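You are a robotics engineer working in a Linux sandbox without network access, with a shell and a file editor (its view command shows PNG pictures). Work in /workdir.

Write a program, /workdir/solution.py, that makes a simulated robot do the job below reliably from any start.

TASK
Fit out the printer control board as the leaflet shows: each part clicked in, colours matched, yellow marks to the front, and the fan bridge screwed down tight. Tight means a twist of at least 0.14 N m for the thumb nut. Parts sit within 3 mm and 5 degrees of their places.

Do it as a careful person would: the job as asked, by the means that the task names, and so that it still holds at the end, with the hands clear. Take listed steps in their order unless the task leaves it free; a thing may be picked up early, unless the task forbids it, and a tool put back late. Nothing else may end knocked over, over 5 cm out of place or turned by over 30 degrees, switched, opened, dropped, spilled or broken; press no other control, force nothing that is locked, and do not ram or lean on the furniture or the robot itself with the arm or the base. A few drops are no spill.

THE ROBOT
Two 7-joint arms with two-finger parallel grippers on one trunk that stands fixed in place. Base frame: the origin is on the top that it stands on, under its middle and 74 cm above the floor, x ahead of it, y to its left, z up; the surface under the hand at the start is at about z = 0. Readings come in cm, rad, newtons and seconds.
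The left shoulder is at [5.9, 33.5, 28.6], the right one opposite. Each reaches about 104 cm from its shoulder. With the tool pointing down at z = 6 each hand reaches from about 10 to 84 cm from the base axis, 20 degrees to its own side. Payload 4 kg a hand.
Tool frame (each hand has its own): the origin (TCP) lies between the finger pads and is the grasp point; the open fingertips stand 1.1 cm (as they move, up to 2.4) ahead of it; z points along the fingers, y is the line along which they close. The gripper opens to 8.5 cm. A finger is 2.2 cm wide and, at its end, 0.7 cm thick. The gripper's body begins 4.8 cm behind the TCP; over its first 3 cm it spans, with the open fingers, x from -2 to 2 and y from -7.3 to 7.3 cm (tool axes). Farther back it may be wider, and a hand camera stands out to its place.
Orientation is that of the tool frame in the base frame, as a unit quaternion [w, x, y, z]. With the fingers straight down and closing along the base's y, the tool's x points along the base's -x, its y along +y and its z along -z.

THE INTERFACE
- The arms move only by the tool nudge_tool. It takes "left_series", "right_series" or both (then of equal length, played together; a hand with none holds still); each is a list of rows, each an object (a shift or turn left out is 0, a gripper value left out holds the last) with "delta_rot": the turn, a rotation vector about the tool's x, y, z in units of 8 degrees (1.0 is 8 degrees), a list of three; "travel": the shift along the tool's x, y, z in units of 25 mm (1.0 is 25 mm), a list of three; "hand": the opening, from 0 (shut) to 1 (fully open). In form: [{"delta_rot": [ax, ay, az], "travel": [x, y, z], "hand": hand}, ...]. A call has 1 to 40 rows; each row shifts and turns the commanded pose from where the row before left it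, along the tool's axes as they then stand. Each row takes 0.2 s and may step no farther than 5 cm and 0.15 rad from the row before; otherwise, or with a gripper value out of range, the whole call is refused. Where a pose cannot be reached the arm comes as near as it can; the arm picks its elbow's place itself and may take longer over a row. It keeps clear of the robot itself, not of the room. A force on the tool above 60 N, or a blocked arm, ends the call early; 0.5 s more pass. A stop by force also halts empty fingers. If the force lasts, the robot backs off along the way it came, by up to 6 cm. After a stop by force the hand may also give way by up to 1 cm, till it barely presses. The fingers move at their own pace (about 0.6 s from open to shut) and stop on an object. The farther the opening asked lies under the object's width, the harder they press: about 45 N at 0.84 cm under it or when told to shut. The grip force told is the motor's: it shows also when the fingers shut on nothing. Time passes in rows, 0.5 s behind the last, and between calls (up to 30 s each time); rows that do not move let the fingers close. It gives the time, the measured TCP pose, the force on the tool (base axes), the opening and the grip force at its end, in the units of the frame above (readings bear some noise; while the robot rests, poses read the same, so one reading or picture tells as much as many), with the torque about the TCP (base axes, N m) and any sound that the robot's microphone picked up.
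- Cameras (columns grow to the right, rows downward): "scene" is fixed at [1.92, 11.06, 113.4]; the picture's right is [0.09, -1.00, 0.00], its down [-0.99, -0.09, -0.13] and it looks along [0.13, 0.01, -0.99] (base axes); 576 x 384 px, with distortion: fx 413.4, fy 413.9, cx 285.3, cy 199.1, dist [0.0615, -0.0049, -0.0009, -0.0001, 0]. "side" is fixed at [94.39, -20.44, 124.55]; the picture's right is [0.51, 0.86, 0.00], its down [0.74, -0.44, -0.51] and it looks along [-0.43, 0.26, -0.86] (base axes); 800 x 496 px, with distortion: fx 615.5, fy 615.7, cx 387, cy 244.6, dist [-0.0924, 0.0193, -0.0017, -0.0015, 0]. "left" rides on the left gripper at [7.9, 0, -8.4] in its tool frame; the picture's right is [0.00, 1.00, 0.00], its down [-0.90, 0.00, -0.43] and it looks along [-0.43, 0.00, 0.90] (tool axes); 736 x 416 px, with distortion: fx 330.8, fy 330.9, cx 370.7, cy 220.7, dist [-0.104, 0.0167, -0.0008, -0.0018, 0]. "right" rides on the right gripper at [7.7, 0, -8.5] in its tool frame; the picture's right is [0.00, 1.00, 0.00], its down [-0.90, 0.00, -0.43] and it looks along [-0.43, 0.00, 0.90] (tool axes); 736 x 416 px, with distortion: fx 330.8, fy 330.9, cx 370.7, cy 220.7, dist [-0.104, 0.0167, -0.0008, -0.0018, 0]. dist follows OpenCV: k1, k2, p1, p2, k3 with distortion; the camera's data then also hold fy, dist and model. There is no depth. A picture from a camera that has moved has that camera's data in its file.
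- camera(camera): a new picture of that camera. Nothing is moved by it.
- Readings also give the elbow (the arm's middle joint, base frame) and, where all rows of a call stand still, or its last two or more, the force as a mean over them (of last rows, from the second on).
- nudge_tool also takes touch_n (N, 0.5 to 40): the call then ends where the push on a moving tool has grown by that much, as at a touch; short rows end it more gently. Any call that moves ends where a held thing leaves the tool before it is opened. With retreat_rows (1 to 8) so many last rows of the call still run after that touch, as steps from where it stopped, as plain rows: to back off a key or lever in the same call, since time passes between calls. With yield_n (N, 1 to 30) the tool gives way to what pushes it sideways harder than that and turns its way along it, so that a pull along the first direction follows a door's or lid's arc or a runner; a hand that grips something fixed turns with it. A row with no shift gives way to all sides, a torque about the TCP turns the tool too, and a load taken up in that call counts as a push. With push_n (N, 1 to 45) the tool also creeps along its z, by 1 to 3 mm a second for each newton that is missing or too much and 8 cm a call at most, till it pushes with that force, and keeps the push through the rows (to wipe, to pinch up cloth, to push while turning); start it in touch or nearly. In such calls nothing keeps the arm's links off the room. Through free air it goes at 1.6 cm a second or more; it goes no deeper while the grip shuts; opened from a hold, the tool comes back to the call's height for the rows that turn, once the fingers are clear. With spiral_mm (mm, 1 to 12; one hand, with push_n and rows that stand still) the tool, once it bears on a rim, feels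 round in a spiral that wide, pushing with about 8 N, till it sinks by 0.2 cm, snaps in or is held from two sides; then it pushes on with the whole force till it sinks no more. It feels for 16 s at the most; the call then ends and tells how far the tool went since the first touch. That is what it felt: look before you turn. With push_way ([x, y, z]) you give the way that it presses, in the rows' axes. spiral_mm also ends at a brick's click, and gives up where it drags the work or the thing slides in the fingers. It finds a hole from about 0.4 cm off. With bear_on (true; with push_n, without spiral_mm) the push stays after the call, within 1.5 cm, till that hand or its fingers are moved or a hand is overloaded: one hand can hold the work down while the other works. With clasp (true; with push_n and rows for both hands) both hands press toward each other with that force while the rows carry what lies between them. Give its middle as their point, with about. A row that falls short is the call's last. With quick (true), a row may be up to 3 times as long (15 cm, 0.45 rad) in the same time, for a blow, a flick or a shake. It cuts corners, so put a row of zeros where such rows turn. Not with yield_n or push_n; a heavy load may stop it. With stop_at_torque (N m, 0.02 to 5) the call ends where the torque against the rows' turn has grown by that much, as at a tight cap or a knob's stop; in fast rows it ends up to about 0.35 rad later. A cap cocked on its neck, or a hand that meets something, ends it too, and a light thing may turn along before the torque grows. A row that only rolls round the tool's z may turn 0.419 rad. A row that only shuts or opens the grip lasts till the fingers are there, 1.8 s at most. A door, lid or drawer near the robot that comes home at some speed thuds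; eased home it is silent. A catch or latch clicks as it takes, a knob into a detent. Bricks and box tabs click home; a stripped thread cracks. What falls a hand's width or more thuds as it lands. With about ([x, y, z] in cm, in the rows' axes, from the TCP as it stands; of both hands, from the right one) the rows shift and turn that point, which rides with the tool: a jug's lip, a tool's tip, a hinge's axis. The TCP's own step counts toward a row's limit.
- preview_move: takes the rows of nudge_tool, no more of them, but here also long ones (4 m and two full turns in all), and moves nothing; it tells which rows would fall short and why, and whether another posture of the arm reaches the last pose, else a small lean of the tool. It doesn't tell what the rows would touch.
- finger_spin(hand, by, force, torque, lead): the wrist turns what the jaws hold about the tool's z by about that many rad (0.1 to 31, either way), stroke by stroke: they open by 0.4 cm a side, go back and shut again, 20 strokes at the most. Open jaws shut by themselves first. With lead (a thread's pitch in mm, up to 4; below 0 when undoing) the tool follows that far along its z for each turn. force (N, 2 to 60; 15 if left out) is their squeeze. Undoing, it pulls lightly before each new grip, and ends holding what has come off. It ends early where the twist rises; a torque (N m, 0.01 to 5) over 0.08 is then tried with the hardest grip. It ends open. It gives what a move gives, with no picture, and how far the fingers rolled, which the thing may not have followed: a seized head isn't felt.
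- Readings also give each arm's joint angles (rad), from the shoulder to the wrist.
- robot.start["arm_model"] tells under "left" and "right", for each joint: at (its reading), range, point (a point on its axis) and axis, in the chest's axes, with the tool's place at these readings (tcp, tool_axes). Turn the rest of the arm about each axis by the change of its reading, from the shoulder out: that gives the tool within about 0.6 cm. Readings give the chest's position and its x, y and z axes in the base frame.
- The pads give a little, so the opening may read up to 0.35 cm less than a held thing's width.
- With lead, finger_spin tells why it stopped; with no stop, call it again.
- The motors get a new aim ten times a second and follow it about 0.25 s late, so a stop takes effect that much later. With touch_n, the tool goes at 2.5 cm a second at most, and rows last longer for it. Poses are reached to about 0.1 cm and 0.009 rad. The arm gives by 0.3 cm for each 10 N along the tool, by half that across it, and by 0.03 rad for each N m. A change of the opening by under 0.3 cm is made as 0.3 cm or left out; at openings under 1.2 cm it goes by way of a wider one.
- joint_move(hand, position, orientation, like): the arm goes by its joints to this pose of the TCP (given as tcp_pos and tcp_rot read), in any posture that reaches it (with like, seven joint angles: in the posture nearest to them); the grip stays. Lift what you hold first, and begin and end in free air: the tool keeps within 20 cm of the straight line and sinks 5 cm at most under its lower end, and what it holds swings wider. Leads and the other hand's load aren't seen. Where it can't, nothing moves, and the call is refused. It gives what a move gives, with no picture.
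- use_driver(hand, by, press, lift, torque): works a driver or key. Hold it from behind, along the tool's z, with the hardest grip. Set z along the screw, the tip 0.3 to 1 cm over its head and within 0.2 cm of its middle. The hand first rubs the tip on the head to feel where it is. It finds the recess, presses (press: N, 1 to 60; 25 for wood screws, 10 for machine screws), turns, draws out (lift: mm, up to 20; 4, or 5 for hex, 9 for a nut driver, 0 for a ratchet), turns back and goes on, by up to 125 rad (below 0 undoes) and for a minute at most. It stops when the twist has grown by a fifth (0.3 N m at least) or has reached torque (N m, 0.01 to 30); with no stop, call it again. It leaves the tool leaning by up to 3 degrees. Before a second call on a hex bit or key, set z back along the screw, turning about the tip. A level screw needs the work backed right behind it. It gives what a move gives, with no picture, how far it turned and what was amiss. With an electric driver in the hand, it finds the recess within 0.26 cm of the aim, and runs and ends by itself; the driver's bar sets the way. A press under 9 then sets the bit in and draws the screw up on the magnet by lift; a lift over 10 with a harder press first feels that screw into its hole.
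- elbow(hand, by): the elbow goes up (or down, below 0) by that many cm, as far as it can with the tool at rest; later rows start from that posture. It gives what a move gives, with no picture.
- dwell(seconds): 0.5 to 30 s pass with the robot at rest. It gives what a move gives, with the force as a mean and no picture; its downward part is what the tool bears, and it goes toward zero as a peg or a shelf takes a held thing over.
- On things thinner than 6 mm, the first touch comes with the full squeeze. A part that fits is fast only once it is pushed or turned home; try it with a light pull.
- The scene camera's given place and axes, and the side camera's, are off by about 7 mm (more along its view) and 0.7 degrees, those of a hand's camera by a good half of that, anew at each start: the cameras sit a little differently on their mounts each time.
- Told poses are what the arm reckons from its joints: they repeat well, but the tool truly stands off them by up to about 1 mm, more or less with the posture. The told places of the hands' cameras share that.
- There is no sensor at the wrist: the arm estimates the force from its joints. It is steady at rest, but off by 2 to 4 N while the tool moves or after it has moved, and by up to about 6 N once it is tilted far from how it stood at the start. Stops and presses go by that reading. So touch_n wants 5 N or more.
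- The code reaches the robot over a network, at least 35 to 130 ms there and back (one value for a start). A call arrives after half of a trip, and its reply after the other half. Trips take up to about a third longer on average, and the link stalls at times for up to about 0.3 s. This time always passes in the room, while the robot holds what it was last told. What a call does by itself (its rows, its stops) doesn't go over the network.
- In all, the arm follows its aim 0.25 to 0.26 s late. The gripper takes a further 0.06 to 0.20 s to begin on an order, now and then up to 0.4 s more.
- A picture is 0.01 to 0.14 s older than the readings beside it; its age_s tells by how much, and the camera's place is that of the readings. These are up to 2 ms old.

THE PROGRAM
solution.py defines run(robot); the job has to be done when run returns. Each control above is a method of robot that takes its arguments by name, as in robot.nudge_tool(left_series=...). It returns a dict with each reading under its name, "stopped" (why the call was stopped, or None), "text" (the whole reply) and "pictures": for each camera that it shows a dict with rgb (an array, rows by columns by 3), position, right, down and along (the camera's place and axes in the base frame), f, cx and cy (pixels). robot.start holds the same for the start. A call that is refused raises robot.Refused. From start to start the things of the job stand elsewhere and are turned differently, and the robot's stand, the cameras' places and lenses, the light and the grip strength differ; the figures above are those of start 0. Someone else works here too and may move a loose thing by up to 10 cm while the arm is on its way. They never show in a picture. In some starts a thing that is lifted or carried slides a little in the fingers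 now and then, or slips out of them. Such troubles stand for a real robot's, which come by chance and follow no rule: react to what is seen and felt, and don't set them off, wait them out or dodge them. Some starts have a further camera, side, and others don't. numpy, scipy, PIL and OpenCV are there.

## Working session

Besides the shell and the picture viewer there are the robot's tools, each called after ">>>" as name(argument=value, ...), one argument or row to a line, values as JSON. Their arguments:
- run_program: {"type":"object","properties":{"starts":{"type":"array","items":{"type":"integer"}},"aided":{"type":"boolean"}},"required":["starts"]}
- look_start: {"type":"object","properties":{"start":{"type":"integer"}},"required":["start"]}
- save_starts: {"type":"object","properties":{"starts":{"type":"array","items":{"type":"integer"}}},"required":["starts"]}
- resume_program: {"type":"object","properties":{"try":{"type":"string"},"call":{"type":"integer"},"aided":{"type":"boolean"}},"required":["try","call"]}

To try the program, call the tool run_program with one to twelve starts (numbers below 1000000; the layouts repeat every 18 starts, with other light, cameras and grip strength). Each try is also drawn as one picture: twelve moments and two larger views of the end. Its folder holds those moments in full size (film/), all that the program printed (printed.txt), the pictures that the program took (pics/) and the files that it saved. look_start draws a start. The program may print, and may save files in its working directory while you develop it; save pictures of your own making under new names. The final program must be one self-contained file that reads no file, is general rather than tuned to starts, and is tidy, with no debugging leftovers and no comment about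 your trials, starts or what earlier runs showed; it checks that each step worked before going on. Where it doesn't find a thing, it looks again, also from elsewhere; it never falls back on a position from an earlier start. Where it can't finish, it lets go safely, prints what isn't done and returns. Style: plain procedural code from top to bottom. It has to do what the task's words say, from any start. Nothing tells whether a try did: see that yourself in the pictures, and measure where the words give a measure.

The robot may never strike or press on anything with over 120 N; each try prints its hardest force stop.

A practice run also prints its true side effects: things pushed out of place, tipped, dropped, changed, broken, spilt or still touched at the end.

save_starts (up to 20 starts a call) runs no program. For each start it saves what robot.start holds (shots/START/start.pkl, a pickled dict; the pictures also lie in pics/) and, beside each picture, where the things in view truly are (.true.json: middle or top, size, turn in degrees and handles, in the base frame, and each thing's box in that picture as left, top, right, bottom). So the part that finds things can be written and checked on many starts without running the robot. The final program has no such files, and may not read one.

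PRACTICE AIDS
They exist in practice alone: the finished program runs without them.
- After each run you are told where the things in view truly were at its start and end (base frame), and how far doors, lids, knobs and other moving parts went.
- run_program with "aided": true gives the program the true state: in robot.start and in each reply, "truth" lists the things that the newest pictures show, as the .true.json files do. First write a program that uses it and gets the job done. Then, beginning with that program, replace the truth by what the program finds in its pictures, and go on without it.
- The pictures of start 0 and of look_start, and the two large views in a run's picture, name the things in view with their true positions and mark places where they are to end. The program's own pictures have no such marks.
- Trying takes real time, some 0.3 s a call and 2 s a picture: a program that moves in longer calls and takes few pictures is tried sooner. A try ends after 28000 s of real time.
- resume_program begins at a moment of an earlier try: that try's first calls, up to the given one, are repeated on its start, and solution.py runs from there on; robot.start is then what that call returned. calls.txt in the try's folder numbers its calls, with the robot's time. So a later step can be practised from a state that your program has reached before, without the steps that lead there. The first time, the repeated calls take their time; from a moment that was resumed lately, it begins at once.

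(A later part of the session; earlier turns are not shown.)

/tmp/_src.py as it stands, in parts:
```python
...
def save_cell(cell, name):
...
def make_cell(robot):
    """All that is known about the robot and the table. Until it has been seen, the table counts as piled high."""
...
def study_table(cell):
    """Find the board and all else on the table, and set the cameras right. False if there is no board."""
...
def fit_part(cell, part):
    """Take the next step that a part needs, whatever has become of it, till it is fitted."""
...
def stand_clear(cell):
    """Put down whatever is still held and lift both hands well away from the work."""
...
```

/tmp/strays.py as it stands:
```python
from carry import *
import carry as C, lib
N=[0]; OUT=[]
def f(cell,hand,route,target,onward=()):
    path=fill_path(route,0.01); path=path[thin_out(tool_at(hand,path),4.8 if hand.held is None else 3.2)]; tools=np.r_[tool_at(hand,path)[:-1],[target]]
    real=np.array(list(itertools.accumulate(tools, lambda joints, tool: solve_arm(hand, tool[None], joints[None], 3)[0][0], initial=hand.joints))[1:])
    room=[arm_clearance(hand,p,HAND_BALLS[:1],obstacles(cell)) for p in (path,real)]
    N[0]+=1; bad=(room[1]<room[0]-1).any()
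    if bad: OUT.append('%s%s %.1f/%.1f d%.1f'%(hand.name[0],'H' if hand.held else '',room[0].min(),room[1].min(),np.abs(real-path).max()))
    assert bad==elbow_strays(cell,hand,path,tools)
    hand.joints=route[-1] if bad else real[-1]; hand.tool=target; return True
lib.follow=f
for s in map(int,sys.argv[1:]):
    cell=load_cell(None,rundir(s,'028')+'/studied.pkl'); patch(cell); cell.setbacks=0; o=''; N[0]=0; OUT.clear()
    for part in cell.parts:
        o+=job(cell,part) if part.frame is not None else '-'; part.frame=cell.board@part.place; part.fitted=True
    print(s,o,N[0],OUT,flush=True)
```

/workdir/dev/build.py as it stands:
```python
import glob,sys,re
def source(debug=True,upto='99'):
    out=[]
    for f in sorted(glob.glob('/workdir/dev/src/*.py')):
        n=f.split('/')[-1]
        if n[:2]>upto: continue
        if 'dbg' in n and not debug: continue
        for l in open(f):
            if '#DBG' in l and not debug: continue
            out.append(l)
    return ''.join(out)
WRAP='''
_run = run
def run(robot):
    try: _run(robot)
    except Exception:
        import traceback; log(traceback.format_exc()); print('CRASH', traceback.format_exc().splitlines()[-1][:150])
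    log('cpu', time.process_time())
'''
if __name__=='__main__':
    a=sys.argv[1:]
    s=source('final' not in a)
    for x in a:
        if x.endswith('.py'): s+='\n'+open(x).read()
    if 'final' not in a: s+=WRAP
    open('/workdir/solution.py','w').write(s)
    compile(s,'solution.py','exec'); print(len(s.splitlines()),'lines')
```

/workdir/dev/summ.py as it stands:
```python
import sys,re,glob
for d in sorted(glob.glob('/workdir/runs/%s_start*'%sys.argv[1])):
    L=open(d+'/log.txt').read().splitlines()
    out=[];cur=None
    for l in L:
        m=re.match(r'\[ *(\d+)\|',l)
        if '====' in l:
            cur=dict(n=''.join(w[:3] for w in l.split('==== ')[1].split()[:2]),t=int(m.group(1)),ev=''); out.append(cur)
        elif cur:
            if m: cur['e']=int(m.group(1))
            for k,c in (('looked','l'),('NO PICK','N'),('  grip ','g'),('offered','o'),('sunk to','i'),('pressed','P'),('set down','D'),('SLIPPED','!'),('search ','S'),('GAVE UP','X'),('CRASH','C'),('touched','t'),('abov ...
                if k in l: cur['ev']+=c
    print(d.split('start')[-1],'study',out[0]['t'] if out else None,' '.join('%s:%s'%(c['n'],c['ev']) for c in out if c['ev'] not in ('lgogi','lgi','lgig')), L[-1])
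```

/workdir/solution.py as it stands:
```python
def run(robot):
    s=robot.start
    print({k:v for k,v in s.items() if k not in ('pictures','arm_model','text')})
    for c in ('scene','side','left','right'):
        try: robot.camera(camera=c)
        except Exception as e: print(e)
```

```bash
cd /workdir/dev; pkill -f strays.py; cat > t_full.py <<'E'
def run(robot):
    cell=make_cell(robot); study_table(cell); save_cell(cell,'studied')
    for part in cell.parts:
        ok=fit_part(cell,part)
        save_cell(cell,'after_%d'%cell.parts.index(part))
        if not ok:
            log('GAVE UP',part.name); break
    stand_clear(cell)
    log('END',[p.name for p in cell.parts if not p.fitted]); print('undone',[p.name for p in cell.parts if not p.fitted])
E
python3 build.py t_full.py; rm -rf /tmp/src_030; cp -r src /tmp/src_030; df -h /workdir | tail -1; du -sh ../runs
```

```text
2708 lines
/dev/vda        252G   29G   53G  35% /
24G	../runs
```

>>> run_program(
  starts=[164,165,166,167,168,169,172,174,175,176,179,181],
)

```text
start 164: the program ran to its end; ended at 1861 s after 937 calls; force stops 0; side effects: none; picture: runs/030_start164/film.png
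truly, at the start (base frame, cm): orange spacer middle [37.9, -24.3, 1.7], turned -50.0 degrees; orange spacer middle [14.2, 4.3, 1.7], turned -60.0 degrees; fan bridge middle [43.3, -14.0, 2.1], turned -90.0 degrees; purple stepper driver middle [25.0, 39.3, 0.7], turned 156.0 degrees; red stepper driver middle [21.3, 62.8, 0.7], turned 81.0 degrees; blue stepper driver middle [21.3, 25.8, 0.7], turned -153.0 degrees; white stepper driver middle [26.1, 31.3, 0.7], turned 20.0 degrees; processor module middle [45.7, 12.1, 0.7], turned 114.0 degrees; black relay middle [20.6, 6.1, 0.8], turned 157.0 degrees; red fuse middle [37.8, -18.1, 0.5], turned -86.0 degrees; blue fuse middle [22.7, 21.5, 0.2], turned 34.0 degrees; green terminal block middle [44.2, -1.2, 0.7], turned 90.0 degrees; orange terminal block middle [53.4, -14.3, 0.7], turned 147.0 degrees; thumb nut middle [18.7, -24.1, 0.7], turned 130.0 degrees; thumb nut middle [16.1, -5.4, 0.7], turned 65.0 degrees; leaflet middle [62.3, 11.9, 13.3], turned -90.0 degrees
truly, at the end (base frame, cm): orange spacer middle [39.1, 4.8, 3.3], turned -6.0 degrees; orange spacer middle [39.1, 23.2, 3.3], turned -18.0 degrees; fan bridge middle [39.1, 14.0, 5.7], turned -90.0 degrees; purple stepper driver middle [39.1, 19.7, 3.0], turned -91.0 degrees; red stepper driver middle [39.1, 15.9, 3.0], turned -90.0 degrees; blue stepper driver middle [39.1, 12.1, 3.0], turned -90.0 degrees; white stepper driver middle [39.1, 8.3, 3.0], turned -90.0 degrees; processor module middle [33.2, 15.4, 2.4], turned -90.0 degrees; black relay middle [34.5, 11.0, 2.9], turned -90.0 degrees; red fuse middle [34.5, 21.2, 2.7], turned 89.0 degrees; blue fuse middle [30.9, 21.2, 2.7], turned 90.0 degrees; green terminal block middle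 [30.5, 10.6, 2.9], turned -90.0 degrees; orange terminal block middle [30.5, 6.2, 2.9], turned -91.0 degrees; thumb nut middle [39.1, 23.2, 6.0], turned -162.0 degrees; thumb nut middle [39.1, 4.8, 6.0], turned 40.0 degrees; white parts holder middle [32.3, -9.7, 0.9], turned -86.0 degrees
undone []

start 165: the program ran to its end; ended at 1814 s after 857 calls; force stops 0; side effects: none; picture: runs/030_start165/film.png
truly, at the start (base frame, cm): orange spacer middle [31.8, -41.1, 2.3], turned -57.0 degrees; orange spacer middle [39.7, -21.8, 1.7], turned -37.0 degrees; fan bridge middle [49.0, -39.3, 1.0], turned 152.0 degrees; purple stepper driver middle [52.2, 20.4, 0.7], turned -5.0 degrees; red stepper driver middle [14.7, 35.0, 0.7], turned -9.0 degrees; blue stepper driver middle [33.4, 16.2, 0.7], turned -177.0 degrees; white stepper driver middle [30.0, 30.2, 0.7], turned -70.0 degrees; processor module middle [29.1, 22.0, 0.7], turned -73.0 degrees; black relay middle [11.6, 14.9, 0.8], turned 148.0 degrees; red fuse middle [21.2, -12.7, 0.2], turned 131.0 degrees; blue fuse middle [22.8, -16.1, 0.2], turned -48.0 degrees; green terminal block middle [44.7, -7.7, 0.7], turned 112.0 degrees; orange terminal block middle [43.7, -20.4, 0.7], turned 95.0 degrees; thumb nut middle [24.9, -7.7, 0.7], turned 99.0 degrees; thumb nut middle [43.4, -2.3, 0.8], turned -110.0 degrees; leaflet middle [61.4, -5.1, 13.3], turned -94.0 degrees
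truly, at the end (base frame, cm): orange spacer middle [39.1, -15.2, 3.3], turned 31.0 degrees; fan bridge middle [39.2, -6.1, 5.7], turned -90.0 degrees; purple stepper driver middle [39.1, -0.3, 3.0], turned -90.0 degrees; red stepper driver middle [39.1, -4.1, 3.0], turned -90.0 degrees; blue stepper driver middle [39.1, -7.9, 3.0], turned -90.0 degrees; white stepper driver middle [39.1, -11.7, 3.0], turned -90.0 degrees; processor module middle [33.2, -4.6, 2.4], turned -90.0 degrees; black relay middle [34.5, -9.0, 2.9], turned -90.0 degrees; red fuse middle [34.5, 1.2, 2.7], turned 90.0 degrees; blue fuse middle [30.9, 1.2, 2.7], turned 90.0 degrees; green terminal block middle [30.5, -9.4, 2.9], turned -90.0 degrees; orange terminal block middle [30.5, -13.8, 2.9], turned -90.0 degrees; thumb nut middle [39.1, 3.2, 6.0], turned 73.0 degrees; thumb nut middle [39.1, -15.2, 6.0], turned -93.0 degrees; leaflet middle [61.4, -5.1, 13.3], turned -94.0 degrees; bridge rest middle [43.6, -36.5, 0.7], turned -106.0 degrees
undone []

start 166: the program ran to its end; ended at 2168 s after 1114 calls; force stops 1, the hardest at 60 N; side effects: none; picture: runs/030_start166/film.png
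truly, at the start (base frame, cm): orange spacer middle [41.0, -23.0, 1.7], turned -71.0 degrees; orange spacer middle [26.8, -9.9, 2.3], turned 105.0 degrees; fan bridge middle [40.3, -6.6, 2.1], turned -80.0 degrees; purple stepper driver middle [14.5, 28.9, 0.7], turned -88.0 degrees; red stepper driver middle [19.3, 46.5, 0.7], turned 111.0 degrees; blue stepper driver middle [25.6, 31.9, 0.7], turned -141.0 degrees; white stepper driver middle [15.8, 17.9, 0.7], turned -81.0 degrees; processor module middle [22.3, 38.6, 0.7], turned -124.0 degrees; black relay middle [40.7, 25.7, 0.8], turned 39.0 degrees; red fuse middle [18.9, 13.9, 0.2], turned 100.0 degrees; blue fuse middle [43.2, 9.1, 0.2], turned -8.0 degrees; green terminal block middle [42.2, 16.4, 0.7], turned -125.0 degrees; orange terminal block middle [31.3, -1.7, 1.3], turned 23.0 degrees; thumb nut middle [15.1, -21.7, 0.7], turned -16.0 degrees; thumb nut middle [14.8, -3.2, 0.7], turned -80.0 degrees; bridge rest middle [40.3, -6.6, 0.7], turned -80.0 degrees
truly, at the end (base frame, cm): orange spacer middle [34.1, 28.2, 3.3], turned 21.0 degrees; orange spacer middle [34.1, 9.8, 3.3], turned 109.0 degrees; fan bridge middle [34.1, 19.0, 5.7], turned -90.0 degrees; purple stepper driver middle [34.1, 24.7, 3.0], turned -90.0 degrees; red stepper driver middle [34.1, 20.9, 3.0], turned -90.0 degrees; blue stepper driver middle [34.1, 17.1, 3.0], turned -90.0 degrees; white stepper driver middle [34.1, 13.3, 3.0], turned -90.0 degrees; processor module middle [28.2, 20.4, 2.4], turned -90.0 degrees; black relay middle [29.5, 16.0, 2.9], turned -90.0 degrees; red fuse middle [29.5, 26.2, 2.7], turned -90.0 degrees; blue fuse middle [25.9, 26.3, 2.7], turned 89.0 degrees; green terminal block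 middle [25.5, 15.6, 2.9], turned -90.0 degrees; orange terminal block middle [25.5, 11.2, 2.9], turned -90.0 degrees; thumb nut middle [34.1, 28.2, 6.0], turned -2.0 degrees; thumb nut middle [34.1, 9.8, 6.0], turned -47.0 degrees; leaflet middle [56.3, 10.4, 13.3], turned -88.0 degrees
undone []

start 167: the program ran to its end; ended at 1805 s after 905 calls; force stops 0; side effects: none; picture: runs/030_start167/film.png
truly, at the start (base frame, cm): orange spacer middle [28.1, -36.4, 1.7], turned -147.0 degrees; orange spacer middle [41.2, -41.5, 1.7], turned -133.0 degrees; fan bridge middle [49.7, -34.9, 1.6], turned 178.0 degrees; purple stepper driver middle [42.4, 24.3, 0.7], turned -143.0 degrees; red stepper driver middle [26.4, 26.1, 0.7], turned 19.0 degrees; blue stepper driver middle [17.0, 15.6, 0.7], turned 131.0 degrees; white stepper driver middle [46.2, 3.6, 0.7], turned -141.0 degrees; processor module middle [44.7, 30.6, 0.7], turned -79.0 degrees; black relay middle [15.2, 44.3, 0.8], turned -98.0 degrees; red fuse middle [47.5, -12.3, 0.2], turned -125.0 degrees; blue fuse middle [43.3, 13.0, 0.6], turned -90.0 degrees; green terminal block middle [32.8, -28.1, 1.3], turned 142.0 degrees; orange terminal block middle [24.6, 3.8, 0.7], turned 138.0 degrees; thumb nut middle [24.0, -37.9, 0.7], turned -179.0 degrees; thumb nut middle [20.2, -4.5, 0.7], turned 14.0 degrees; leaflet middle [60.1, 2.6, 13.3], turned -89.0 degrees
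truly, at the end (base frame, cm): orange spacer middle [39.1, 13.2, 3.3], turned 166.0 degrees; orange spacer middle [39.1, -5.2, 3.3], turned -88.0 degrees; fan bridge middle [39.1, 4.0, 5.7], turned -90.0 degrees; purple stepper driver middle [39.1, 9.7, 3.0], turned -90.0 degrees; red stepper driver middle [39.1, 5.9, 3.0], turned -90.0 degrees; blue stepper driver middle [39.1, 2.1, 3.0], turned -90.0 degrees; white stepper driver middle [39.1, -1.7, 3.0], turned -90.0 degrees; processor module middle [33.2, 5.4, 2.4], turned -90.0 degrees; black relay middle [34.5, 1.0, 2.9], turned -90.0 degrees; red fuse middle [34.5, 11.2, 2.7], turned -90.0 degrees; blue fuse middle [30.9, 11.2, 2.7], turned -90.0 degrees; green terminal block middle [30.5, 0.6, 2.9], turned -90.0 degrees; orange terminal block middle [30.5, -3.8, 2.9], turned -90.0 degrees; thumb nut middle [39.1, -5.2, 6.0], turned -31.0 degrees; thumb nut middle [39.1, 13.2, 6.0], turned -126.0 degrees; leaflet middle [60.1, 2.6, 13.3], turned -89.0 degrees
undone []

start 168: the program ran to its end; ended at 1599 s after 821 calls; force stops 0; side effects: none; picture: runs/030_start168/film.png
truly, at the start (base frame, cm): orange spacer middle [19.9, -11.0, 1.7], turned -157.0 degrees; orange spacer middle [14.7, -29.4, 1.7], turned -127.0 degrees; fan bridge middle [49.0, -21.2, 0.7], turned -143.0 degrees; purple stepper driver middle [14.5, 18.9, 0.7], turned 115.0 degrees; red stepper driver middle [50.6, 38.4, 0.7], turned -37.0 degrees; blue stepper driver middle [28.0, 36.2, 0.7], turned 138.0 degrees; white stepper driver middle [26.7, 19.3, 0.7], turned 6.0 degrees; processor module middle [38.5, 31.8, 0.7], turned 75.0 degrees; black relay middle [27.4, 30.5, 0.8], turned -85.0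 degrees; red fuse middle [17.3, 8.9, 0.2], turned 168.0 degrees; blue fuse middle [34.4, -27.7, 0.2], turned 16.0 degrees; green terminal block middle [42.7, -2.0, 0.7], turned -136.0 degrees; orange terminal block middle [12.0, -3.2, 0.7], turned -128.0 degrees; thumb nut middle [33.9, 1.7, 1.2], turned 80.0 degrees; thumb nut middle [45.2, 12.5, 0.7], turned 162.0 degrees; leaflet middle [59.1, 12.6, 13.3], turned -91.0 degrees
truly, at the end (base frame, cm): orange spacer middle [39.1, 23.2, 3.3], turned -113.0 degrees; orange spacer middle [39.1, 4.8, 3.3], turned -9.0 degrees; fan bridge middle [39.1, 14.0, 5.7], turned -90.0 degrees; purple stepper driver middle [39.1, 19.7, 3.0], turned -90.0 degrees; red stepper driver middle [39.1, 15.9, 3.0], turned -90.0 degrees; blue stepper driver middle [39.1, 12.1, 3.0], turned -90.0 degrees; white stepper driver middle [39.1, 8.3, 3.0], turned -90.0 degrees; processor module middle [33.2, 15.4, 2.4], turned -90.0 degrees; black relay middle [34.5, 11.0, 2.9], turned -90.0 degrees; red fuse middle [34.5, 21.2, 2.7], turned 90.0 degrees; blue fuse middle [30.9, 21.2, 2.7], turned 90.0 degrees; green terminal block middle [30.5, 10.6, 2.9], turned -90.0 degrees; orange terminal block middle [30.5, 6.2, 2.9], turned -90.0 degrees; thumb nut middle [39.1, 23.2, 6.0], turned 60.0 degrees; thumb nut middle [39.1, 4.8, 6.0], turned 132.0 degrees; leaflet middle [59.1, 12.6, 13.3], turned -91.0 degrees
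undone []

start 169: the program ran to its end; ended at 1596 s after 802 calls; force stops 0; side effects: none; picture: runs/030_start169/film.png
truly, at the start (base frame, cm): orange spacer middle [44.4, -12.3, 1.7], turned 93.0 degrees; orange spacer middle [49.1, -19.0, 1.7], turned -167.0 degrees; fan bridge middle [46.3, -32.9, 1.7], turned -93.0 degrees; purple stepper driver middle [35.7, 26.7, 0.7], turned 116.0 degrees; red stepper driver middle [41.4, 29.3, 0.7], turned -54.0 degrees; blue stepper driver middle [40.9, 35.3, 0.7], turned -173.0 degrees; white stepper driver middle [17.3, 19.0, 0.7], turned -113.0 degrees; processor module middle [17.7, 28.3, 0.7], turned 10.0 degrees; black relay middle [28.3, 37.7, 0.8], turned 126.0 degrees; red fuse middle [25.7, 9.4, 0.2], turned -39.0 degrees; blue fuse middle [20.9, -8.5, 0.2], turned -100.0 degrees; green terminal block middle [39.3, -12.5, 0.7], turned 63.0 degrees; orange terminal block middle [36.2, -28.8, 1.3], turned 135.0 degrees; thumb nut middle [20.2, -4.1, 0.7], turned -86.0 degrees; leaflet middle [58.1, 12.5, 13.3], turned -92.0 degrees; bridge rest middle [42.7, -23.7, 0.7], turned -89.0 degrees
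truly, at the end (base frame, cm): orange spacer middle [39.1, 13.2, 3.3], turned 138.0 degrees; orange spacer middle [39.1, -5.2, 3.3], turned -121.0 degrees; fan bridge middle [39.0, 4.0, 5.7], turned -90.0 degrees; purple stepper driver middle [39.1, 9.7, 3.0], turned -90.0 degrees; red stepper driver middle [39.1, 5.9, 3.0], turned -90.0 degrees; blue stepper driver middle [39.1, 2.1, 3.0], turned -90.0 degrees; white stepper driver middle [39.1, -1.7, 3.0], turned -90.0 degrees; processor module middle [33.2, 5.4, 2.4], turned -90.0 degrees; black relay middle [34.5, 1.0, 2.9], turned -90.0 degrees; red fuse middle [34.5, 11.2, 2.7], turned 90.0 degrees; blue fuse middle [30.9, 11.2, 2.7], turned -90.0 degrees; green terminal block middle [30.5, 0.6, 2.9], turned -90.0 degrees; orange terminal block middle [30.5, -3.8, 2.9], turned -90.0 degrees; thumb nut middle [39.1, 13.2, 6.0], turned -122.0 degrees; thumb nut middle [39.1, -5.2, 6.0], turned -113.0 degrees; leaflet middle [58.1, 12.5, 13.3], turned -92.0 degrees
undone []

start 172: the program ran to its end; ended at 1597 s after 778 calls; force stops 0; side effects: none; picture: runs/030_start172/film.png
truly, at the start (base frame, cm): orange spacer middle [32.5, -41.0, 1.7], turned -131.0 degrees; orange spacer middle [26.7, -31.4, 2.3], turned -100.0 degrees; fan bridge middle [47.0, -33.2, 2.0], turned 60.0 degrees; purple stepper driver middle [34.9, 30.1, 0.7], turned 66.0 degrees; red stepper driver middle [29.8, 28.1, 0.7], turned -11.0 degrees; blue stepper driver middle [33.1, 43.4, 0.7], turned -67.0 degrees; white stepper driver middle [19.6, 12.8, 0.7], turned -40.0 degrees; processor module middle [54.8, 30.7, 0.7], turned 94.0 degrees; black relay middle [28.1, 49.4, 0.8], turned 105.0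 degrees; red fuse middle [22.8, 6.3, 0.2], turned -25.0 degrees; blue fuse middle [43.7, -10.5, 0.2], turned 80.0 degrees; green terminal block middle [16.0, 4.2, 0.7], turned -147.0 degrees; orange terminal block middle [46.1, 1.4, 0.7], turned -41.0 degrees; thumb nut middle [37.8, -8.4, 1.0], turned -133.0 degrees; thumb nut middle [19.8, -13.1, 0.7], turned 160.0 degrees; leaflet middle [61.1, 2.1, 13.3], turned -87.0 degrees
truly, at the end (base frame, cm): orange spacer middle [39.1, 13.2, 3.3], turned -41.0 degrees; orange spacer middle [39.1, -5.2, 3.3], turned -55.0 degrees; fan bridge middle [39.1, 3.9, 5.7], turned 90.0 degrees; purple stepper driver middle [39.1, 9.7, 3.0], turned -90.0 degrees; red stepper driver middle [39.1, 5.9, 3.0], turned -90.0 degrees; blue stepper driver middle [39.1, 2.1, 3.0], turned -90.0 degrees; white stepper driver middle [39.1, -1.7, 3.0], turned -90.0 degrees; processor module middle [33.2, 5.4, 2.4], turned -90.0 degrees; black relay middle [34.5, 1.0, 2.9], turned -90.0 degrees; red fuse middle [34.5, 11.3, 2.7], turned 89.0 degrees; blue fuse middle [30.9, 11.2, 2.7], turned 90.0 degrees; green terminal block middle [30.5, 0.6, 2.9], turned -90.0 degrees; orange terminal block middle [30.5, -3.8, 2.9], turned -90.0 degrees; thumb nut middle [39.1, -5.2, 6.0], turned -87.0 degrees; thumb nut middle [39.1, 13.2, 6.0], turned -177.0 degrees; bridge rest middle [43.8, -25.1, 0.7], turned -81.0 degrees
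undone []

start 174: the program ran to its end; ended at 1720 s after 833 calls; force stops 0; side effects: none; picture: runs/030_start174/film.png
truly, at the start (base frame, cm): orange spacer middle [15.3, 8.2, 1.7], turned -108.0 degrees; orange spacer middle [15.2, -17.4, 1.7], turned 44.0 degrees; fan bridge middle [40.7, -19.5, 1.6], turned 162.0 degrees; purple stepper driver middle [46.0, 47.9, 0.7], turned -98.0 degrees; red stepper driver middle [20.8, 49.5, 0.7], turned 152.0 degrees; blue stepper driver middle [24.0, 41.5, 0.7], turned -146.0 degrees; white stepper driver middle [11.3, 18.0, 0.7], turned -97.0 degrees; processor module middle [13.1, 26.4, 0.7], turned 20.0 degrees; black relay middle [34.2, 35.2, 0.8], turned 159.0 degrees; red fuse middle [41.8, 10.3, 0.2], turned 78.0 degrees; blue fuse middle [20.3, 31.2, 0.2], turned -81.0 degrees; green terminal block middle [26.9, -3.9, 1.3], turned 49.0 degrees; orange terminal block middle [31.3, 6.7, 1.3], turned 117.0 degrees; thumb nut middle [41.4, 5.1, 0.7], turned -171.0 degrees; thumb nut middle [55.2, -7.4, 0.7], turned 141.0 degrees; cone insert middle [38.3, 74.5, 2.2], turned 90.0 degrees
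truly, at the end (base frame, cm): orange spacer middle [34.1, 28.2, 3.3], turned -110.0 degrees; orange spacer middle [34.1, 9.8, 3.3], turned -1.0 degrees; fan bridge middle [34.2, 19.0, 5.7], turned -90.0 degrees; purple stepper driver middle [34.1, 24.7, 3.0], turned -90.0 degrees; red stepper driver middle [34.1, 20.9, 3.0], turned -90.0 degrees; blue stepper driver middle [34.1, 17.1, 3.0], turned -90.0 degrees; white stepper driver middle [34.1, 13.3, 3.0], turned -90.0 degrees; processor module middle [28.2, 20.4, 2.4], turned -90.0 degrees; black relay middle [29.5, 16.0, 2.9], turned -90.0 degrees; red fuse middle [29.5, 26.2, 2.7], turned 90.0 degrees; blue fuse middle [25.9, 26.3, 2.7], turned 89.0 degrees; green terminal block middle [25.5, 15.6, 2.9], turned -90.0 degrees; orange terminal block middle [25.5, 11.2, 2.9], turned -90.0 degrees; thumb nut middle [34.1, 9.8, 6.0], turned 169.0 degrees; thumb nut middle [34.1, 28.2, 6.0], turned 169.0 degrees; leaflet middle [57.0, 22.6, 13.3], turned -91.0 degrees
undone []

start 175: the program ran to its end; ended at 2053 s after 973 calls; force stops 0; side effects: none; picture: runs/030_start175/film.png
truly, at the start (base frame, cm): orange spacer middle [12.9, -15.6, 2.3], turned 7.0 degrees; orange spacer middle [1.9, -11.7, 1.7], turned -143.0 degrees; fan bridge middle [34.5, 6.6, 1.5], turned 77.0 degrees; purple stepper driver middle [15.3, 41.1, 0.7], turned 119.0 degrees; red stepper driver middle [10.6, 11.2, 0.7], turned -160.0 degrees; blue stepper driver middle [7.9, 41.4, 0.7], turned 165.0 degrees; white stepper driver middle [29.6, 49.8, 0.7], turned -130.0 degrees; processor module middle [23.9, 40.5, 0.7], turned -29.0 degrees; black relay middle [14.0, 27.6, 0.8], turned 78.0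 degrees; red fuse middle [28.6, -25.7, 0.2], turned 55.0 degrees; blue fuse middle [17.7, 20.6, 0.8], turned -91.0 degrees; green terminal block middle [42.5, -5.7, 0.7], turned 174.0 degrees; orange terminal block middle [26.0, 3.8, 0.8], turned 152.0 degrees; thumb nut middle [30.7, -20.0, 0.7], turned -103.0 degrees; thumb nut middle [3.1, -15.6, 0.7], turned 171.0 degrees; leaflet middle [50.6, 28.9, 13.3], turned -92.0 degrees
truly, at the end (base frame, cm): orange spacer middle [29.1, 9.8, 3.3], turned 52.0 degrees; orange spacer middle [29.1, 28.2, 3.3], turned 126.0 degrees; fan bridge middle [29.1, 18.9, 5.7], turned 90.0 degrees; purple stepper driver middle [29.1, 24.7, 3.0], turned -90.0 degrees; red stepper driver middle [29.1, 20.9, 3.0], turned -90.0 degrees; blue stepper driver middle [29.1, 17.1, 3.0], turned -90.0 degrees; white stepper driver middle [29.1, 13.3, 3.0], turned -90.0 degrees; processor module middle [23.2, 20.4, 2.4], turned -90.0 degrees; black relay middle [24.5, 16.0, 2.9], turned -90.0 degrees; red fuse middle [24.5, 26.3, 2.7], turned 89.0 degrees; blue fuse middle [20.9, 26.3, 2.7], turned 90.0 degrees; green terminal block middle [20.5, 15.6, 2.9], turned -90.0 degrees; orange terminal block middle [20.5, 11.2, 2.9], turned -90.0 degrees; thumb nut middle [29.1, 28.2, 6.0], turned 124.0 degrees; thumb nut middle [29.1, 9.8, 6.0], turned -167.0 degrees; bridge rest middle [33.3, -9.0, 0.7], turned -90.0 degrees
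undone []

start 176: the program ran to its end; ended at 1892 s after 953 calls; force stops 0; side effects: none; picture: runs/030_start176/film.png
truly, at the start (base frame, cm): orange spacer middle [8.6, 20.2, 1.7], turned 6.0 degrees; orange spacer middle [-2.4, -18.6, 1.7], turned -42.0 degrees; fan bridge middle [20.7, -12.2, 2.1], turned -135.0 degrees; purple stepper driver middle [59.6, 29.2, 0.7], turned -125.0 degrees; red stepper driver middle [50.7, 21.1, 0.7], turned -40.0 degrees; blue stepper driver middle [51.2, 56.2, 0.7], turned 61.0 degrees; white stepper driver middle [43.9, 47.0, 0.7], turned 46.0 degrees; processor module middle [52.7, 32.2, 0.7], turned 52.0 degrees; black relay middle [34.8, 29.9, 0.8], turned 1.0 degrees; red fuse middle [19.6, -2.3, 0.8], turned 16.0 degrees; blue fuse middle [33.4, -22.7, 0.2], turned -10.0 degrees; green terminal block middle [10.5, 2.8, 1.0], turned 133.0 degrees; orange terminal block middle [25.9, -25.2, 0.7], turned -106.0 degrees; thumb nut middle [-1.0, -9.8, 0.7], turned 125.0 degrees; thumb nut middle [14.1, 7.0, 1.0], turned 35.0 degrees; leaflet middle [53.1, -3.4, 13.3], turned -142.0 degrees
truly, at the end (base frame, cm): orange spacer middle [31.0, 4.1, 3.3], turned -39.0 degrees; orange spacer middle [44.1, 17.1, 3.3], turned 49.0 degrees; fan bridge middle [37.6, 10.6, 5.7], turned -135.0 degrees; purple stepper driver middle [41.6, 14.6, 3.0], turned -135.0 degrees; red stepper driver middle [38.9, 11.9, 3.0], turned -135.0 degrees; white stepper driver middle [33.5, 6.5, 3.0], turned -135.0 degrees; processor module middle [34.3, 15.7, 2.4], turned -135.0 degrees; black relay middle [32.2, 11.7, 2.9], turned -135.0 degrees; red fuse middle [39.4, 18.9, 2.7], turned 45.0 degrees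; blue fuse middle [36.8, 21.4, 2.7], turned 45.0 degrees; green terminal block middle [29.1, 14.2, 2.9], turned -135.0 degrees; orange terminal block middle [25.9, 11.1, 2.9], turned -135.0 degrees; thumb nut middle [44.0, 17.1, 6.0], turned 178.0 degrees; thumb nut middle [31.0, 4.0, 6.0], turned 177.0 degrees; leaflet middle [53.1, -3.4, 13.3], turned -142.0 degrees; bridge rest middle [20.7, -12.2, 0.7], turned -135.0 degrees
undone []

start 179: the program ran to its end; ended at 1917 s after 913 calls; force stops 0; side effects: none; picture: runs/030_start179/film.png
truly, at the start (base frame, cm): orange spacer middle [36.5, 22.5, 1.7], turned -9.0 degrees; orange spacer middle [39.4, -3.0, 1.7], turned 25.0 degrees; fan bridge middle [37.7, -11.2, 1.1], turned -175.0 degrees; purple stepper driver middle [41.0, 41.8, 0.7], turned -101.0 degrees; red stepper driver middle [5.4, 19.1, 0.7], turned 72.0 degrees; blue stepper driver middle [31.9, 51.9, 0.7], turned 122.0 degrees; white stepper driver middle [12.4, 64.3, 0.7], turned -80.0 degrees; processor module middle [22.8, 37.9, 0.7], turned 64.0 degrees; black relay middle [14.8, 26.9, 0.8], turned -107.0 degrees; red fuse middle [9.8, -1.6, 0.2], turned -108.0 degrees; blue fuse middle [14.9, -11.3, 0.2], turned 61.0 degrees; green terminal block middle [10.3, 15.0, 0.7], turned 108.0 degrees; orange terminal block middle [10.9, -8.9, 0.7], turned -86.0 degrees; thumb nut middle [14.8, 11.1, 0.7], turned -83.0 degrees; thumb nut middle [38.0, -19.7, 0.7], turned 53.0 degrees; cone insert middle [33.3, 74.5, 2.2], turned 90.0 degrees
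truly, at the end (base frame, cm): orange spacer middle [29.1, 9.8, 3.3], turned -54.0 degrees; orange spacer middle [29.1, 28.2, 3.3], turned 24.0 degrees; fan bridge middle [29.1, 19.0, 5.7], turned 90.0 degrees; purple stepper driver middle [29.1, 24.7, 3.0], turned -90.0 degrees; red stepper driver middle [29.1, 20.9, 3.0], turned -90.0 degrees; blue stepper driver middle [29.1, 17.1, 3.0], turned -90.0 degrees; white stepper driver middle [29.1, 13.3, 3.0], turned -90.0 degrees; processor module middle [23.2, 20.4, 2.4], turned -90.0 degrees; black relay middle [24.5, 16.0, 2.9], turned -90.0 degrees; red fuse middle [24.5, 26.2, 2.7], turned -90.0 degrees; blue fuse middle [20.9, 26.2, 2.7], turned -90.0 degrees; green terminal block middle [20.5, 15.6, 2.9], turned -90.0 degrees; orange terminal block middle [20.5, 11.2, 2.9], turned -89.0 degrees; thumb nut middle [29.1, 28.2, 6.0], turned -152.0 degrees; thumb nut middle [29.1, 9.8, 6.0], turned 77.0 degrees; leaflet middle [52.1, 16.6, 13.3], turned -89.0 degrees
undone []

start 181: the program ran to its end; ended at 1602 s after 826 calls; force stops 0; side effects: none; picture: runs/030_start181/film.png
truly, at the start (base frame, cm): orange spacer middle [44.8, -7.9, 1.7], turned -157.0 degrees; orange spacer middle [9.1, 6.8, 1.7], turned 77.0 degrees; fan bridge middle [34.6, -12.0, 2.1], turned -72.0 degrees; purple stepper driver middle [17.3, 33.9, 0.7], turned 122.0 degrees; red stepper driver middle [18.8, 50.7, 0.7], turned -106.0 degrees; blue stepper driver middle [9.3, 26.3, 0.7], turned 9.0 degrees; white stepper driver middle [25.2, 43.2, 0.7], turned 51.0 degrees; processor module middle [18.2, 39.4, 0.7], turned 166.0 degrees; black relay middle [10.9, 43.8, 0.8], turned -69.0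 degrees; red fuse middle [7.9, 19.7, 0.2], turned -27.0 degrees; blue fuse middle [32.7, 1.5, 0.2], turned 127.0 degrees; green terminal block middle [1.7, -10.8, 0.7], turned -144.0 degrees; orange terminal block middle [11.4, -16.0, 0.7], turned -21.0 degrees; thumb nut middle [15.5, 24.8, 0.7], turned -176.0 degrees; thumb nut middle [37.8, 13.5, 0.7], turned -145.0 degrees; leaflet middle [51.9, 24.4, 13.3], turned -88.0 degrees
truly, at the end (base frame, cm): orange spacer middle [44.8, -7.9, 1.7], turned -157.0 degrees; orange spacer middle [9.1, 6.8, 1.7], turned 77.0 degrees; fan bridge middle [34.6, -12.0, 2.1], turned -72.0 degrees; purple stepper driver middle [29.1, 24.7, 3.0], turned -90.0 degrees; red stepper driver middle [29.1, 20.9, 3.0], turned -90.0 degrees; blue stepper driver middle [29.1, 17.1, 3.0], turned -90.0 degrees; white stepper driver middle [29.1, 13.3, 3.0], turned -90.0 degrees; processor module middle [18.2, 39.4, 0.7], turned 166.0 degrees; black relay middle [3.2, 4.7, 1.1], turned 26.0 degrees; red fuse middle [7.9, 19.7, 0.2], turned -27.0 degrees; blue fuse middle [32.7, 1.5, 0.2], turned 127.0 degrees; green terminal block middle [1.7, -10.8, 0.7], turned -144.0 degrees; orange terminal block middle [11.4, -16.0, 0.7], turned -21.0 degrees; thumb nut middle [15.5, 24.8, 0.7], turned -176.0 degrees; thumb nut middle [37.8, 13.5, 0.7], turned -145.0 degrees; cone insert middle [24.8, 74.5, 2.2], turned 90.0 degrees
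undone ['relay', 'processor module', 'red fuse', 'blue fuse', 'orange terminal block', 'green terminal block', 'left spacer', 'right spacer', 'fan bridge', 'left thumb nut', 'right thumb nut']
```

```bash
cd /workdir/dev; python3 summ.py 030 | sed -E 's/[a-z]+:(r?lgogiP|r?lgDlgogiP|lgoogiP|lgiP|lgDlgiP|r?lgig|r?lgi) //g' | cut -c1-400; grep -h "elbow strays" ../runs/030_*/log.txt | wc -l; grep -A45 "==== relay" ../runs/030_start181/log.txt | cut -c1-230
```

```text
164 study 70 rel:lgog!SlgooogiP promod:lgiPlgiP greter:lg!SlgoogiP [1861|2265] cpu 277.90
165 study 87 promod:llSlgiP lefspa:lgilgi rigthu:lglgig [1814|2269] cpu 278.13
166 study 81 redste:lgog!SlgogiPlgiiP promod:lgDlg!SlgogogiP orater:lgDlgoog!Slgog!SlgiP [2168|2549] cpu 342.55
167 study 72 redste:lSlgogiP promod:lgiPlgiP greter:lglgogiP rigthu:lgDlgig [1804|2266] cpu 261.03
168 study 79 rigspa:rlgogi [1599|2004] cpu 235.25
169 study 72 rigthu:lglgig [1596|1968] cpu 235.58
172 study 69 whiste:llgogiP [1597|2009] cpu 227.84
174 study 78 bluste:lSlgogiP [1720|2121] cpu 260.61
175 study 173 bluste:lNlSlgogiP rigthu:Srlgig [2053|2394] cpu 311.31
176 study 78 rel:lSrlgogiP promod:lgiPlgiPlgDlgiP greter:lglgDlgogiP lefspa:rrlgi rigthu:lgogig [1892|2388] cpu 298.70
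179 study 83 bluste:llSlgogiP rel:rlrgogiP redfus:lgDlgogiiP orater:rlgoogiP greter:lgDlgoogiP [1917|2333] cpu 318.17
181 study 84 bluste:lNlgogiPlgiP rel:lgDlg!SlNlNlNlNSlNlNlNlNSlNlNlNlNSlNlNlNrlNSlNlNlNlNSlNX [1602|2437] cpu 537.05
20
[ 582| 951] ==== relay
[ 592| 966]    looked left 2 [10.97 43.88  0.79] tilt 90.00 colours 3.02 edges 0.74
[ 592| 967]    pick plan left value 4.74 hold 1.09 bite 1.09 direct 0.00 pass 0.00 w 1.99 3.09 lean 42.00 jaw [0. 1. 0.] way [-0.74  0.   -0.67] 4
[ 600| 974]    before grip [-0.01 -0.08 -0.  ] 1.93 0.99
[ 605| 978]    grip left 1.99 for 1.99
[ 607| 985]    in hand [-0.08  0.    0.  ] [-0.04 -0.23  0.06] colours 1.30 edges 0.98 [5.   4.27 1.44]
[ 607| 985]    hand-over plan bite [] w [] [] 0
[ 626|1004]    set down [ 46.73 -26.21   1.08]
[ 639|1030]    looked right 2 [ 46.76 -26.28   1.13] tilt 0.00 colours 2.01 edges 0.98
[ 639|1037]    pick plan right value 9.53 hold 1.27 bite 0.85 direct 4.99 pass 0.00 w 1.58 2.68 lean 0.00 jaw [1. 0. 0.] way [-0. -0. -1.] 8
[ 647|1044]    before grip [-0.01 -0.04  0.  ] 1.90 0.99
[ 652|1046]    grip right 1.60 for 1.58
[ 655|1050]    in hand [ 0. -0. -0.] [ 0.   -0.1  -0.01] colours 2.03 edges 0.98 [4.48 3.15 2.21]
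[ 667|1063]    reply {'stopped': 'stopped in row 30 (right hand): the held thing left the tool; the commanded pose is now the measured one', 'heard': 'thud'}
[ 667|1063]    SLIPPED Slipped()
[ 667|1063]    search relay [17.26 27.32  0.  ]
[ 677|1080]    candidate relay 5.24 [4.72 4.53 2.26] 
[ 688|1097]    looked left 2 [5.09 3.74 3.44] tilt 176.71 colours 1.46 edges 0.88
[ 688|1102]    NO PICK
[ 708|1137]    looked right 2 [4.43 4.87 3.3 ] tilt 149.27 colours 1.68 edges 0.35
[ 708|1139]    NO PICK
[ 708|1150]    shove plan 10 []
[ 738|1174]    looked right 2 [3.27 4.76 1.1 ] tilt 180.00 colours 1.97 edges 0.80
[ 738|1178]    NO PICK
[ 754|1212]    looked right 2 [3.27 4.74 1.1 ] tilt 180.00 colours 2.39 edges 0.83
[ 754|1219]    NO PICK
[ 754|1247]    search relay None
[ 810|1305]    candidate relay 2.42 [3.1  4.67 0.79] 
[ 826|1327]    looked right 2 [3.28 4.76 1.11] tilt 180.00 colours 2.44 edges 0.82
[ 826|1331]    NO PICK
[ 841|1364]    looked right 2 [3.28 4.74 1.11] tilt 180.00 colours 2.38 edges 0.80
[ 841|1366]    NO PICK
[ 858|1405]    looked right 2 [3.28 4.75 1.1 ] tilt 180.00 colours 2.36 edges 0.80
[ 858|1408]    NO PICK
[ 883|1464]    looked right 2 [3.28 4.76 1.1 ] tilt 180.00 colours 2.27 edges 0.82
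[ 883|1469]    NO PICK
[ 883|1485]    search relay None
[ 942|1555]    candidate relay 2.32 [3.37 4.73 1.1 ] 
[ 957|1579]    looked right 2 [3.27 4.74 1.11] tilt 180.00 colours 2.34 edges 0.81
[ 957|1585]    NO PICK
[ 973|1626]    looked right 2 [3.27 4.75 1.11] tilt 180.00 colours 2.12 edges 0.65
[ 973|1630]    NO PICK
[ 989|1664]    looked right 2 [3.26 4.78 1.1 ] tilt 180.00 colours 2.13 edges 0.68
[ 989|1668]    NO PICK
[1006|1711]    looked right 2 [3.28 4.74 1.1 ] tilt 180.00 colours 2.35 edges 0.81
[1006|1716]    NO PICK
```

```bash
cd /workdir/dev; grep -B22 -A14 "passed its limit" ../runs/030_start166/log.txt | grep -v "reply {'stops" | cut -c1-230; grep "elbow strays" ../runs/030_*/log.txt | cut -c9-100
```

```text
[ 312| 624]    in hand [-0.08 -0.   -0.  ] [ 0.  0. -0.] colours 0.54 edges 0.86 [4.15 3.53 0.51]
[ 328| 647]    board seen [0.02 0.05 0.05] [-0.   -0.    0.01] 0.68
[ 331| 650]    reply {'stopped': 'stopped in row 7 (right hand): the held thing left the tool; the commanded pose is now the measured one'}
[ 331| 650]    SLIPPED Slipped()
[ 331| 650]    search red stepper driver [31.81 20.91  0.  ]
[ 341| 664]    candidate red stepper driver 6.47 [31.63 17.37  2.31] 
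[ 350| 682]    looked left 2 [31.63 17.36  2.31] tilt 103.09 colours 2.31 edges 0.68
[ 350| 686]    pick plan left value 5.82 hold 0.38 bite 0.55 direct 0.00 pass 2.65 w 2.04 3.14 lean 0.00 jaw [0. 1. 0.] way [0.97 0.   0.23] 8
[ 362| 699]    before grip [-0.01  0.07 -0.  ] 1.35 0.87
[ 367| 702]    grip left 2.04 for 2.04
[ 369| 707]    in hand [-0.21  0.04 -0.  ] [ 0.05  0.14 -0.12] colours 1.73 edges 0.83 [3.68 2.83 2.49]
[ 369| 708]    hand-over plan bite [0.85 0.85 0.85] w [1.2  0.92 0.92] [6.15 5.63 5.63] 25 [ 34.07 -24.13   5.82] tip z [0.   0.25 0.83] jaw [0. 1. 0.]
[ 391| 737]    offered [ 0.11 -0.02  0.02] [-2.01  0.24 -2.17] colours 2.33 edges 0.68 [5.83 5.12 2.53 2.17 2.06]
[ 402| 745]    grip right 1.24 for 1.20
[ 405| 750]    in hand [ 0.15 -0.02  0.  ] [ 0.06  0.05 -0.16] colours 1.43 edges 0.56 [2.97 2.36 2.  ]
[ 411| 759]    board seen [-0.    0.01  0.03] [-0.    0.    0.03] 0.74
[ 416| 764]       push 8 {} sank 0.24 [-1.3 -0.6  8.3]
[ 416| 764]    gauge -0.17 at [-1.9  1.3  0.6]
[ 422| 771]       push 7 {} sank 0.86 [-1.1  1.6  5.1]
[ 424| 772]       push 13 {} sank 0.12 [-2.8 -1.6 13. ]
[ 425| 773]       push 19 {} sank 0.00 [-4.  -4.2 19.3]
[ 425| 773]    sunk to [-0.17 -0.03 -0.04] of 0.60 clicks 0
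[ 435| 779]    reply {'stopped': 'stopped in row 5 (right hand): the force on the tool passed its limit at 60 N (the readings are from after the stop); the commanded pose is now the measured one', 'stops so far': '1, the hardest a
[ 435| 779]       push 20 {} sank 0.26 [-0.8 -0.7  2.5]
[ 436| 781]       push 30 {} sank 0.05 [-4.6 -8.7 30. ]
[ 438| 782]       push 40 {} sank 0.01 [ -5.7 -11.5  40.5]
[ 438| 782]    pressed [ 0.17  0.47 -0.32] [ -5.7 -11.5  40.5] 0
[ 451| 803]    looked left 2 [34.25 21.61  2.78] tilt 8.43 colours 1.96 edges 0.73
[ 451| 815]    pick plan left value 9.97 hold 1.01 bite 0.85 direct 4.99 pass 0.00 w 0.92 2.02 lean 8.43 jaw [1. 0. 0.] way [-0. -0. -1.] 8
030_start164/log.txt:[ 964|1389]       elbow strays right 4.00 2.30 2.35
030_start164/log.txt:[1408|1962]       elbow strays left 1.71 -2.42 0.42
030_start165/log.txt:[  65|  79]       elbow strays right 4.00 2.17 0.82
030_start165/log.txt:[ 510| 883]       elbow strays right 3.87 -0.97 2.37
030_start166/log.txt:[ 129| 407]       elbow strays left 0.55 -6.63 0.82
030_start166/log.txt:[ 276| 585]       elbow strays left 4.00 -7.28 0.76
030_start166/log.txt:[ 938|1414]       elbow strays right 4.00 -2.95 3.62
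030_start167/log.txt:[ 338| 679]       elbow strays right 4.00 0.22 0.28
030_start167/log.txt:[1787|2256]       elbow strays left 4.00 1.86 2.44
030_start168/log.txt:[ 396| 753]       elbow strays right 4.00 0.05 1.21
030_start168/log.txt:[ 482| 856]       elbow strays right 4.00 -2.40 0.96
030_start168/log.txt:[ 860|1324]       elbow strays right 4.00 0.67 0.18
030_start175/log.txt:[ 214| 534]       elbow strays left 1.13 -0.09 0.24
030_start175/log.txt:[ 234| 551]       elbow strays left 2.02 1.97 0.20
030_start175/log.txt:[ 337| 665]       elbow strays right 3.24 0.76 0.36
030_start176/log.txt:[ 994|1526]       elbow strays right 4.00 2.26 0.83
030_start179/log.txt:[ 994|1485]       elbow strays right 3.17 -1.03 0.32
030_start179/log.txt:[1052|1543]       elbow strays left 4.00 0.89 0.18
030_start181/log.txt:[1227|2025]       elbow strays right 4.00 -0.31 1.02
030_start181/log.txt:[1400|2205]       elbow strays right 1.67 -1.74 0.34
```

```bash
cd /workdir/dev; diff -r src /tmp/src_030 && echo same; wc -l src/*.py; cat build.py
```

```text
same
    12 src/00_head.py
    35 src/05_dbg.py
   124 src/10_geometry.py
    26 src/19_table.py
    52 src/20_paints.py
    45 src/21_models.py
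    54 src/22_parts.py
    49 src/30_camera.py
   130 src/31_edges.py
    98 src/32_regions.py
   157 src/33_find.py
   147 src/34_locate.py
   139 src/35_scene.py
   175 src/40_arm.py
   331 src/41_moves.py
    42 src/42_cell.py
   173 src/50_look.py
   388 src/60_grips.py
   225 src/70_handle.py
   264 src/80_fit.py
    25 src/90_run.py
  2691 total
import glob,sys,re
def source(debug=True,upto='99'):
    out=[]
    for f in sorted(glob.glob('/workdir/dev/src/*.py')):
        n=f.split('/')[-1]
        if n[:2]>upto: continue
        if 'dbg' in n and not debug: continue
        for l in open(f):
            if '#DBG' in l and not debug: continue
            out.append(l)
    return ''.join(out)
WRAP='''
_run = run
def run(robot):
    try: _run(robot)
    except Exception:
        import traceback; log(traceback.format_exc()); print('CRASH', traceback.format_exc().splitlines()[-1][:150])
    log('cpu', time.process_time())
'''
if __name__=='__main__':
    a=sys.argv[1:]
    s=source('final' not in a)
    for x in a:
        if x.endswith('.py'): s+='\n'+open(x).read()
    if 'final' not in a: s+=WRAP
    open('/workdir/solution.py','w').write(s)
    compile(s,'solution.py','exec'); print(len(s.splitlines()),'lines')
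```

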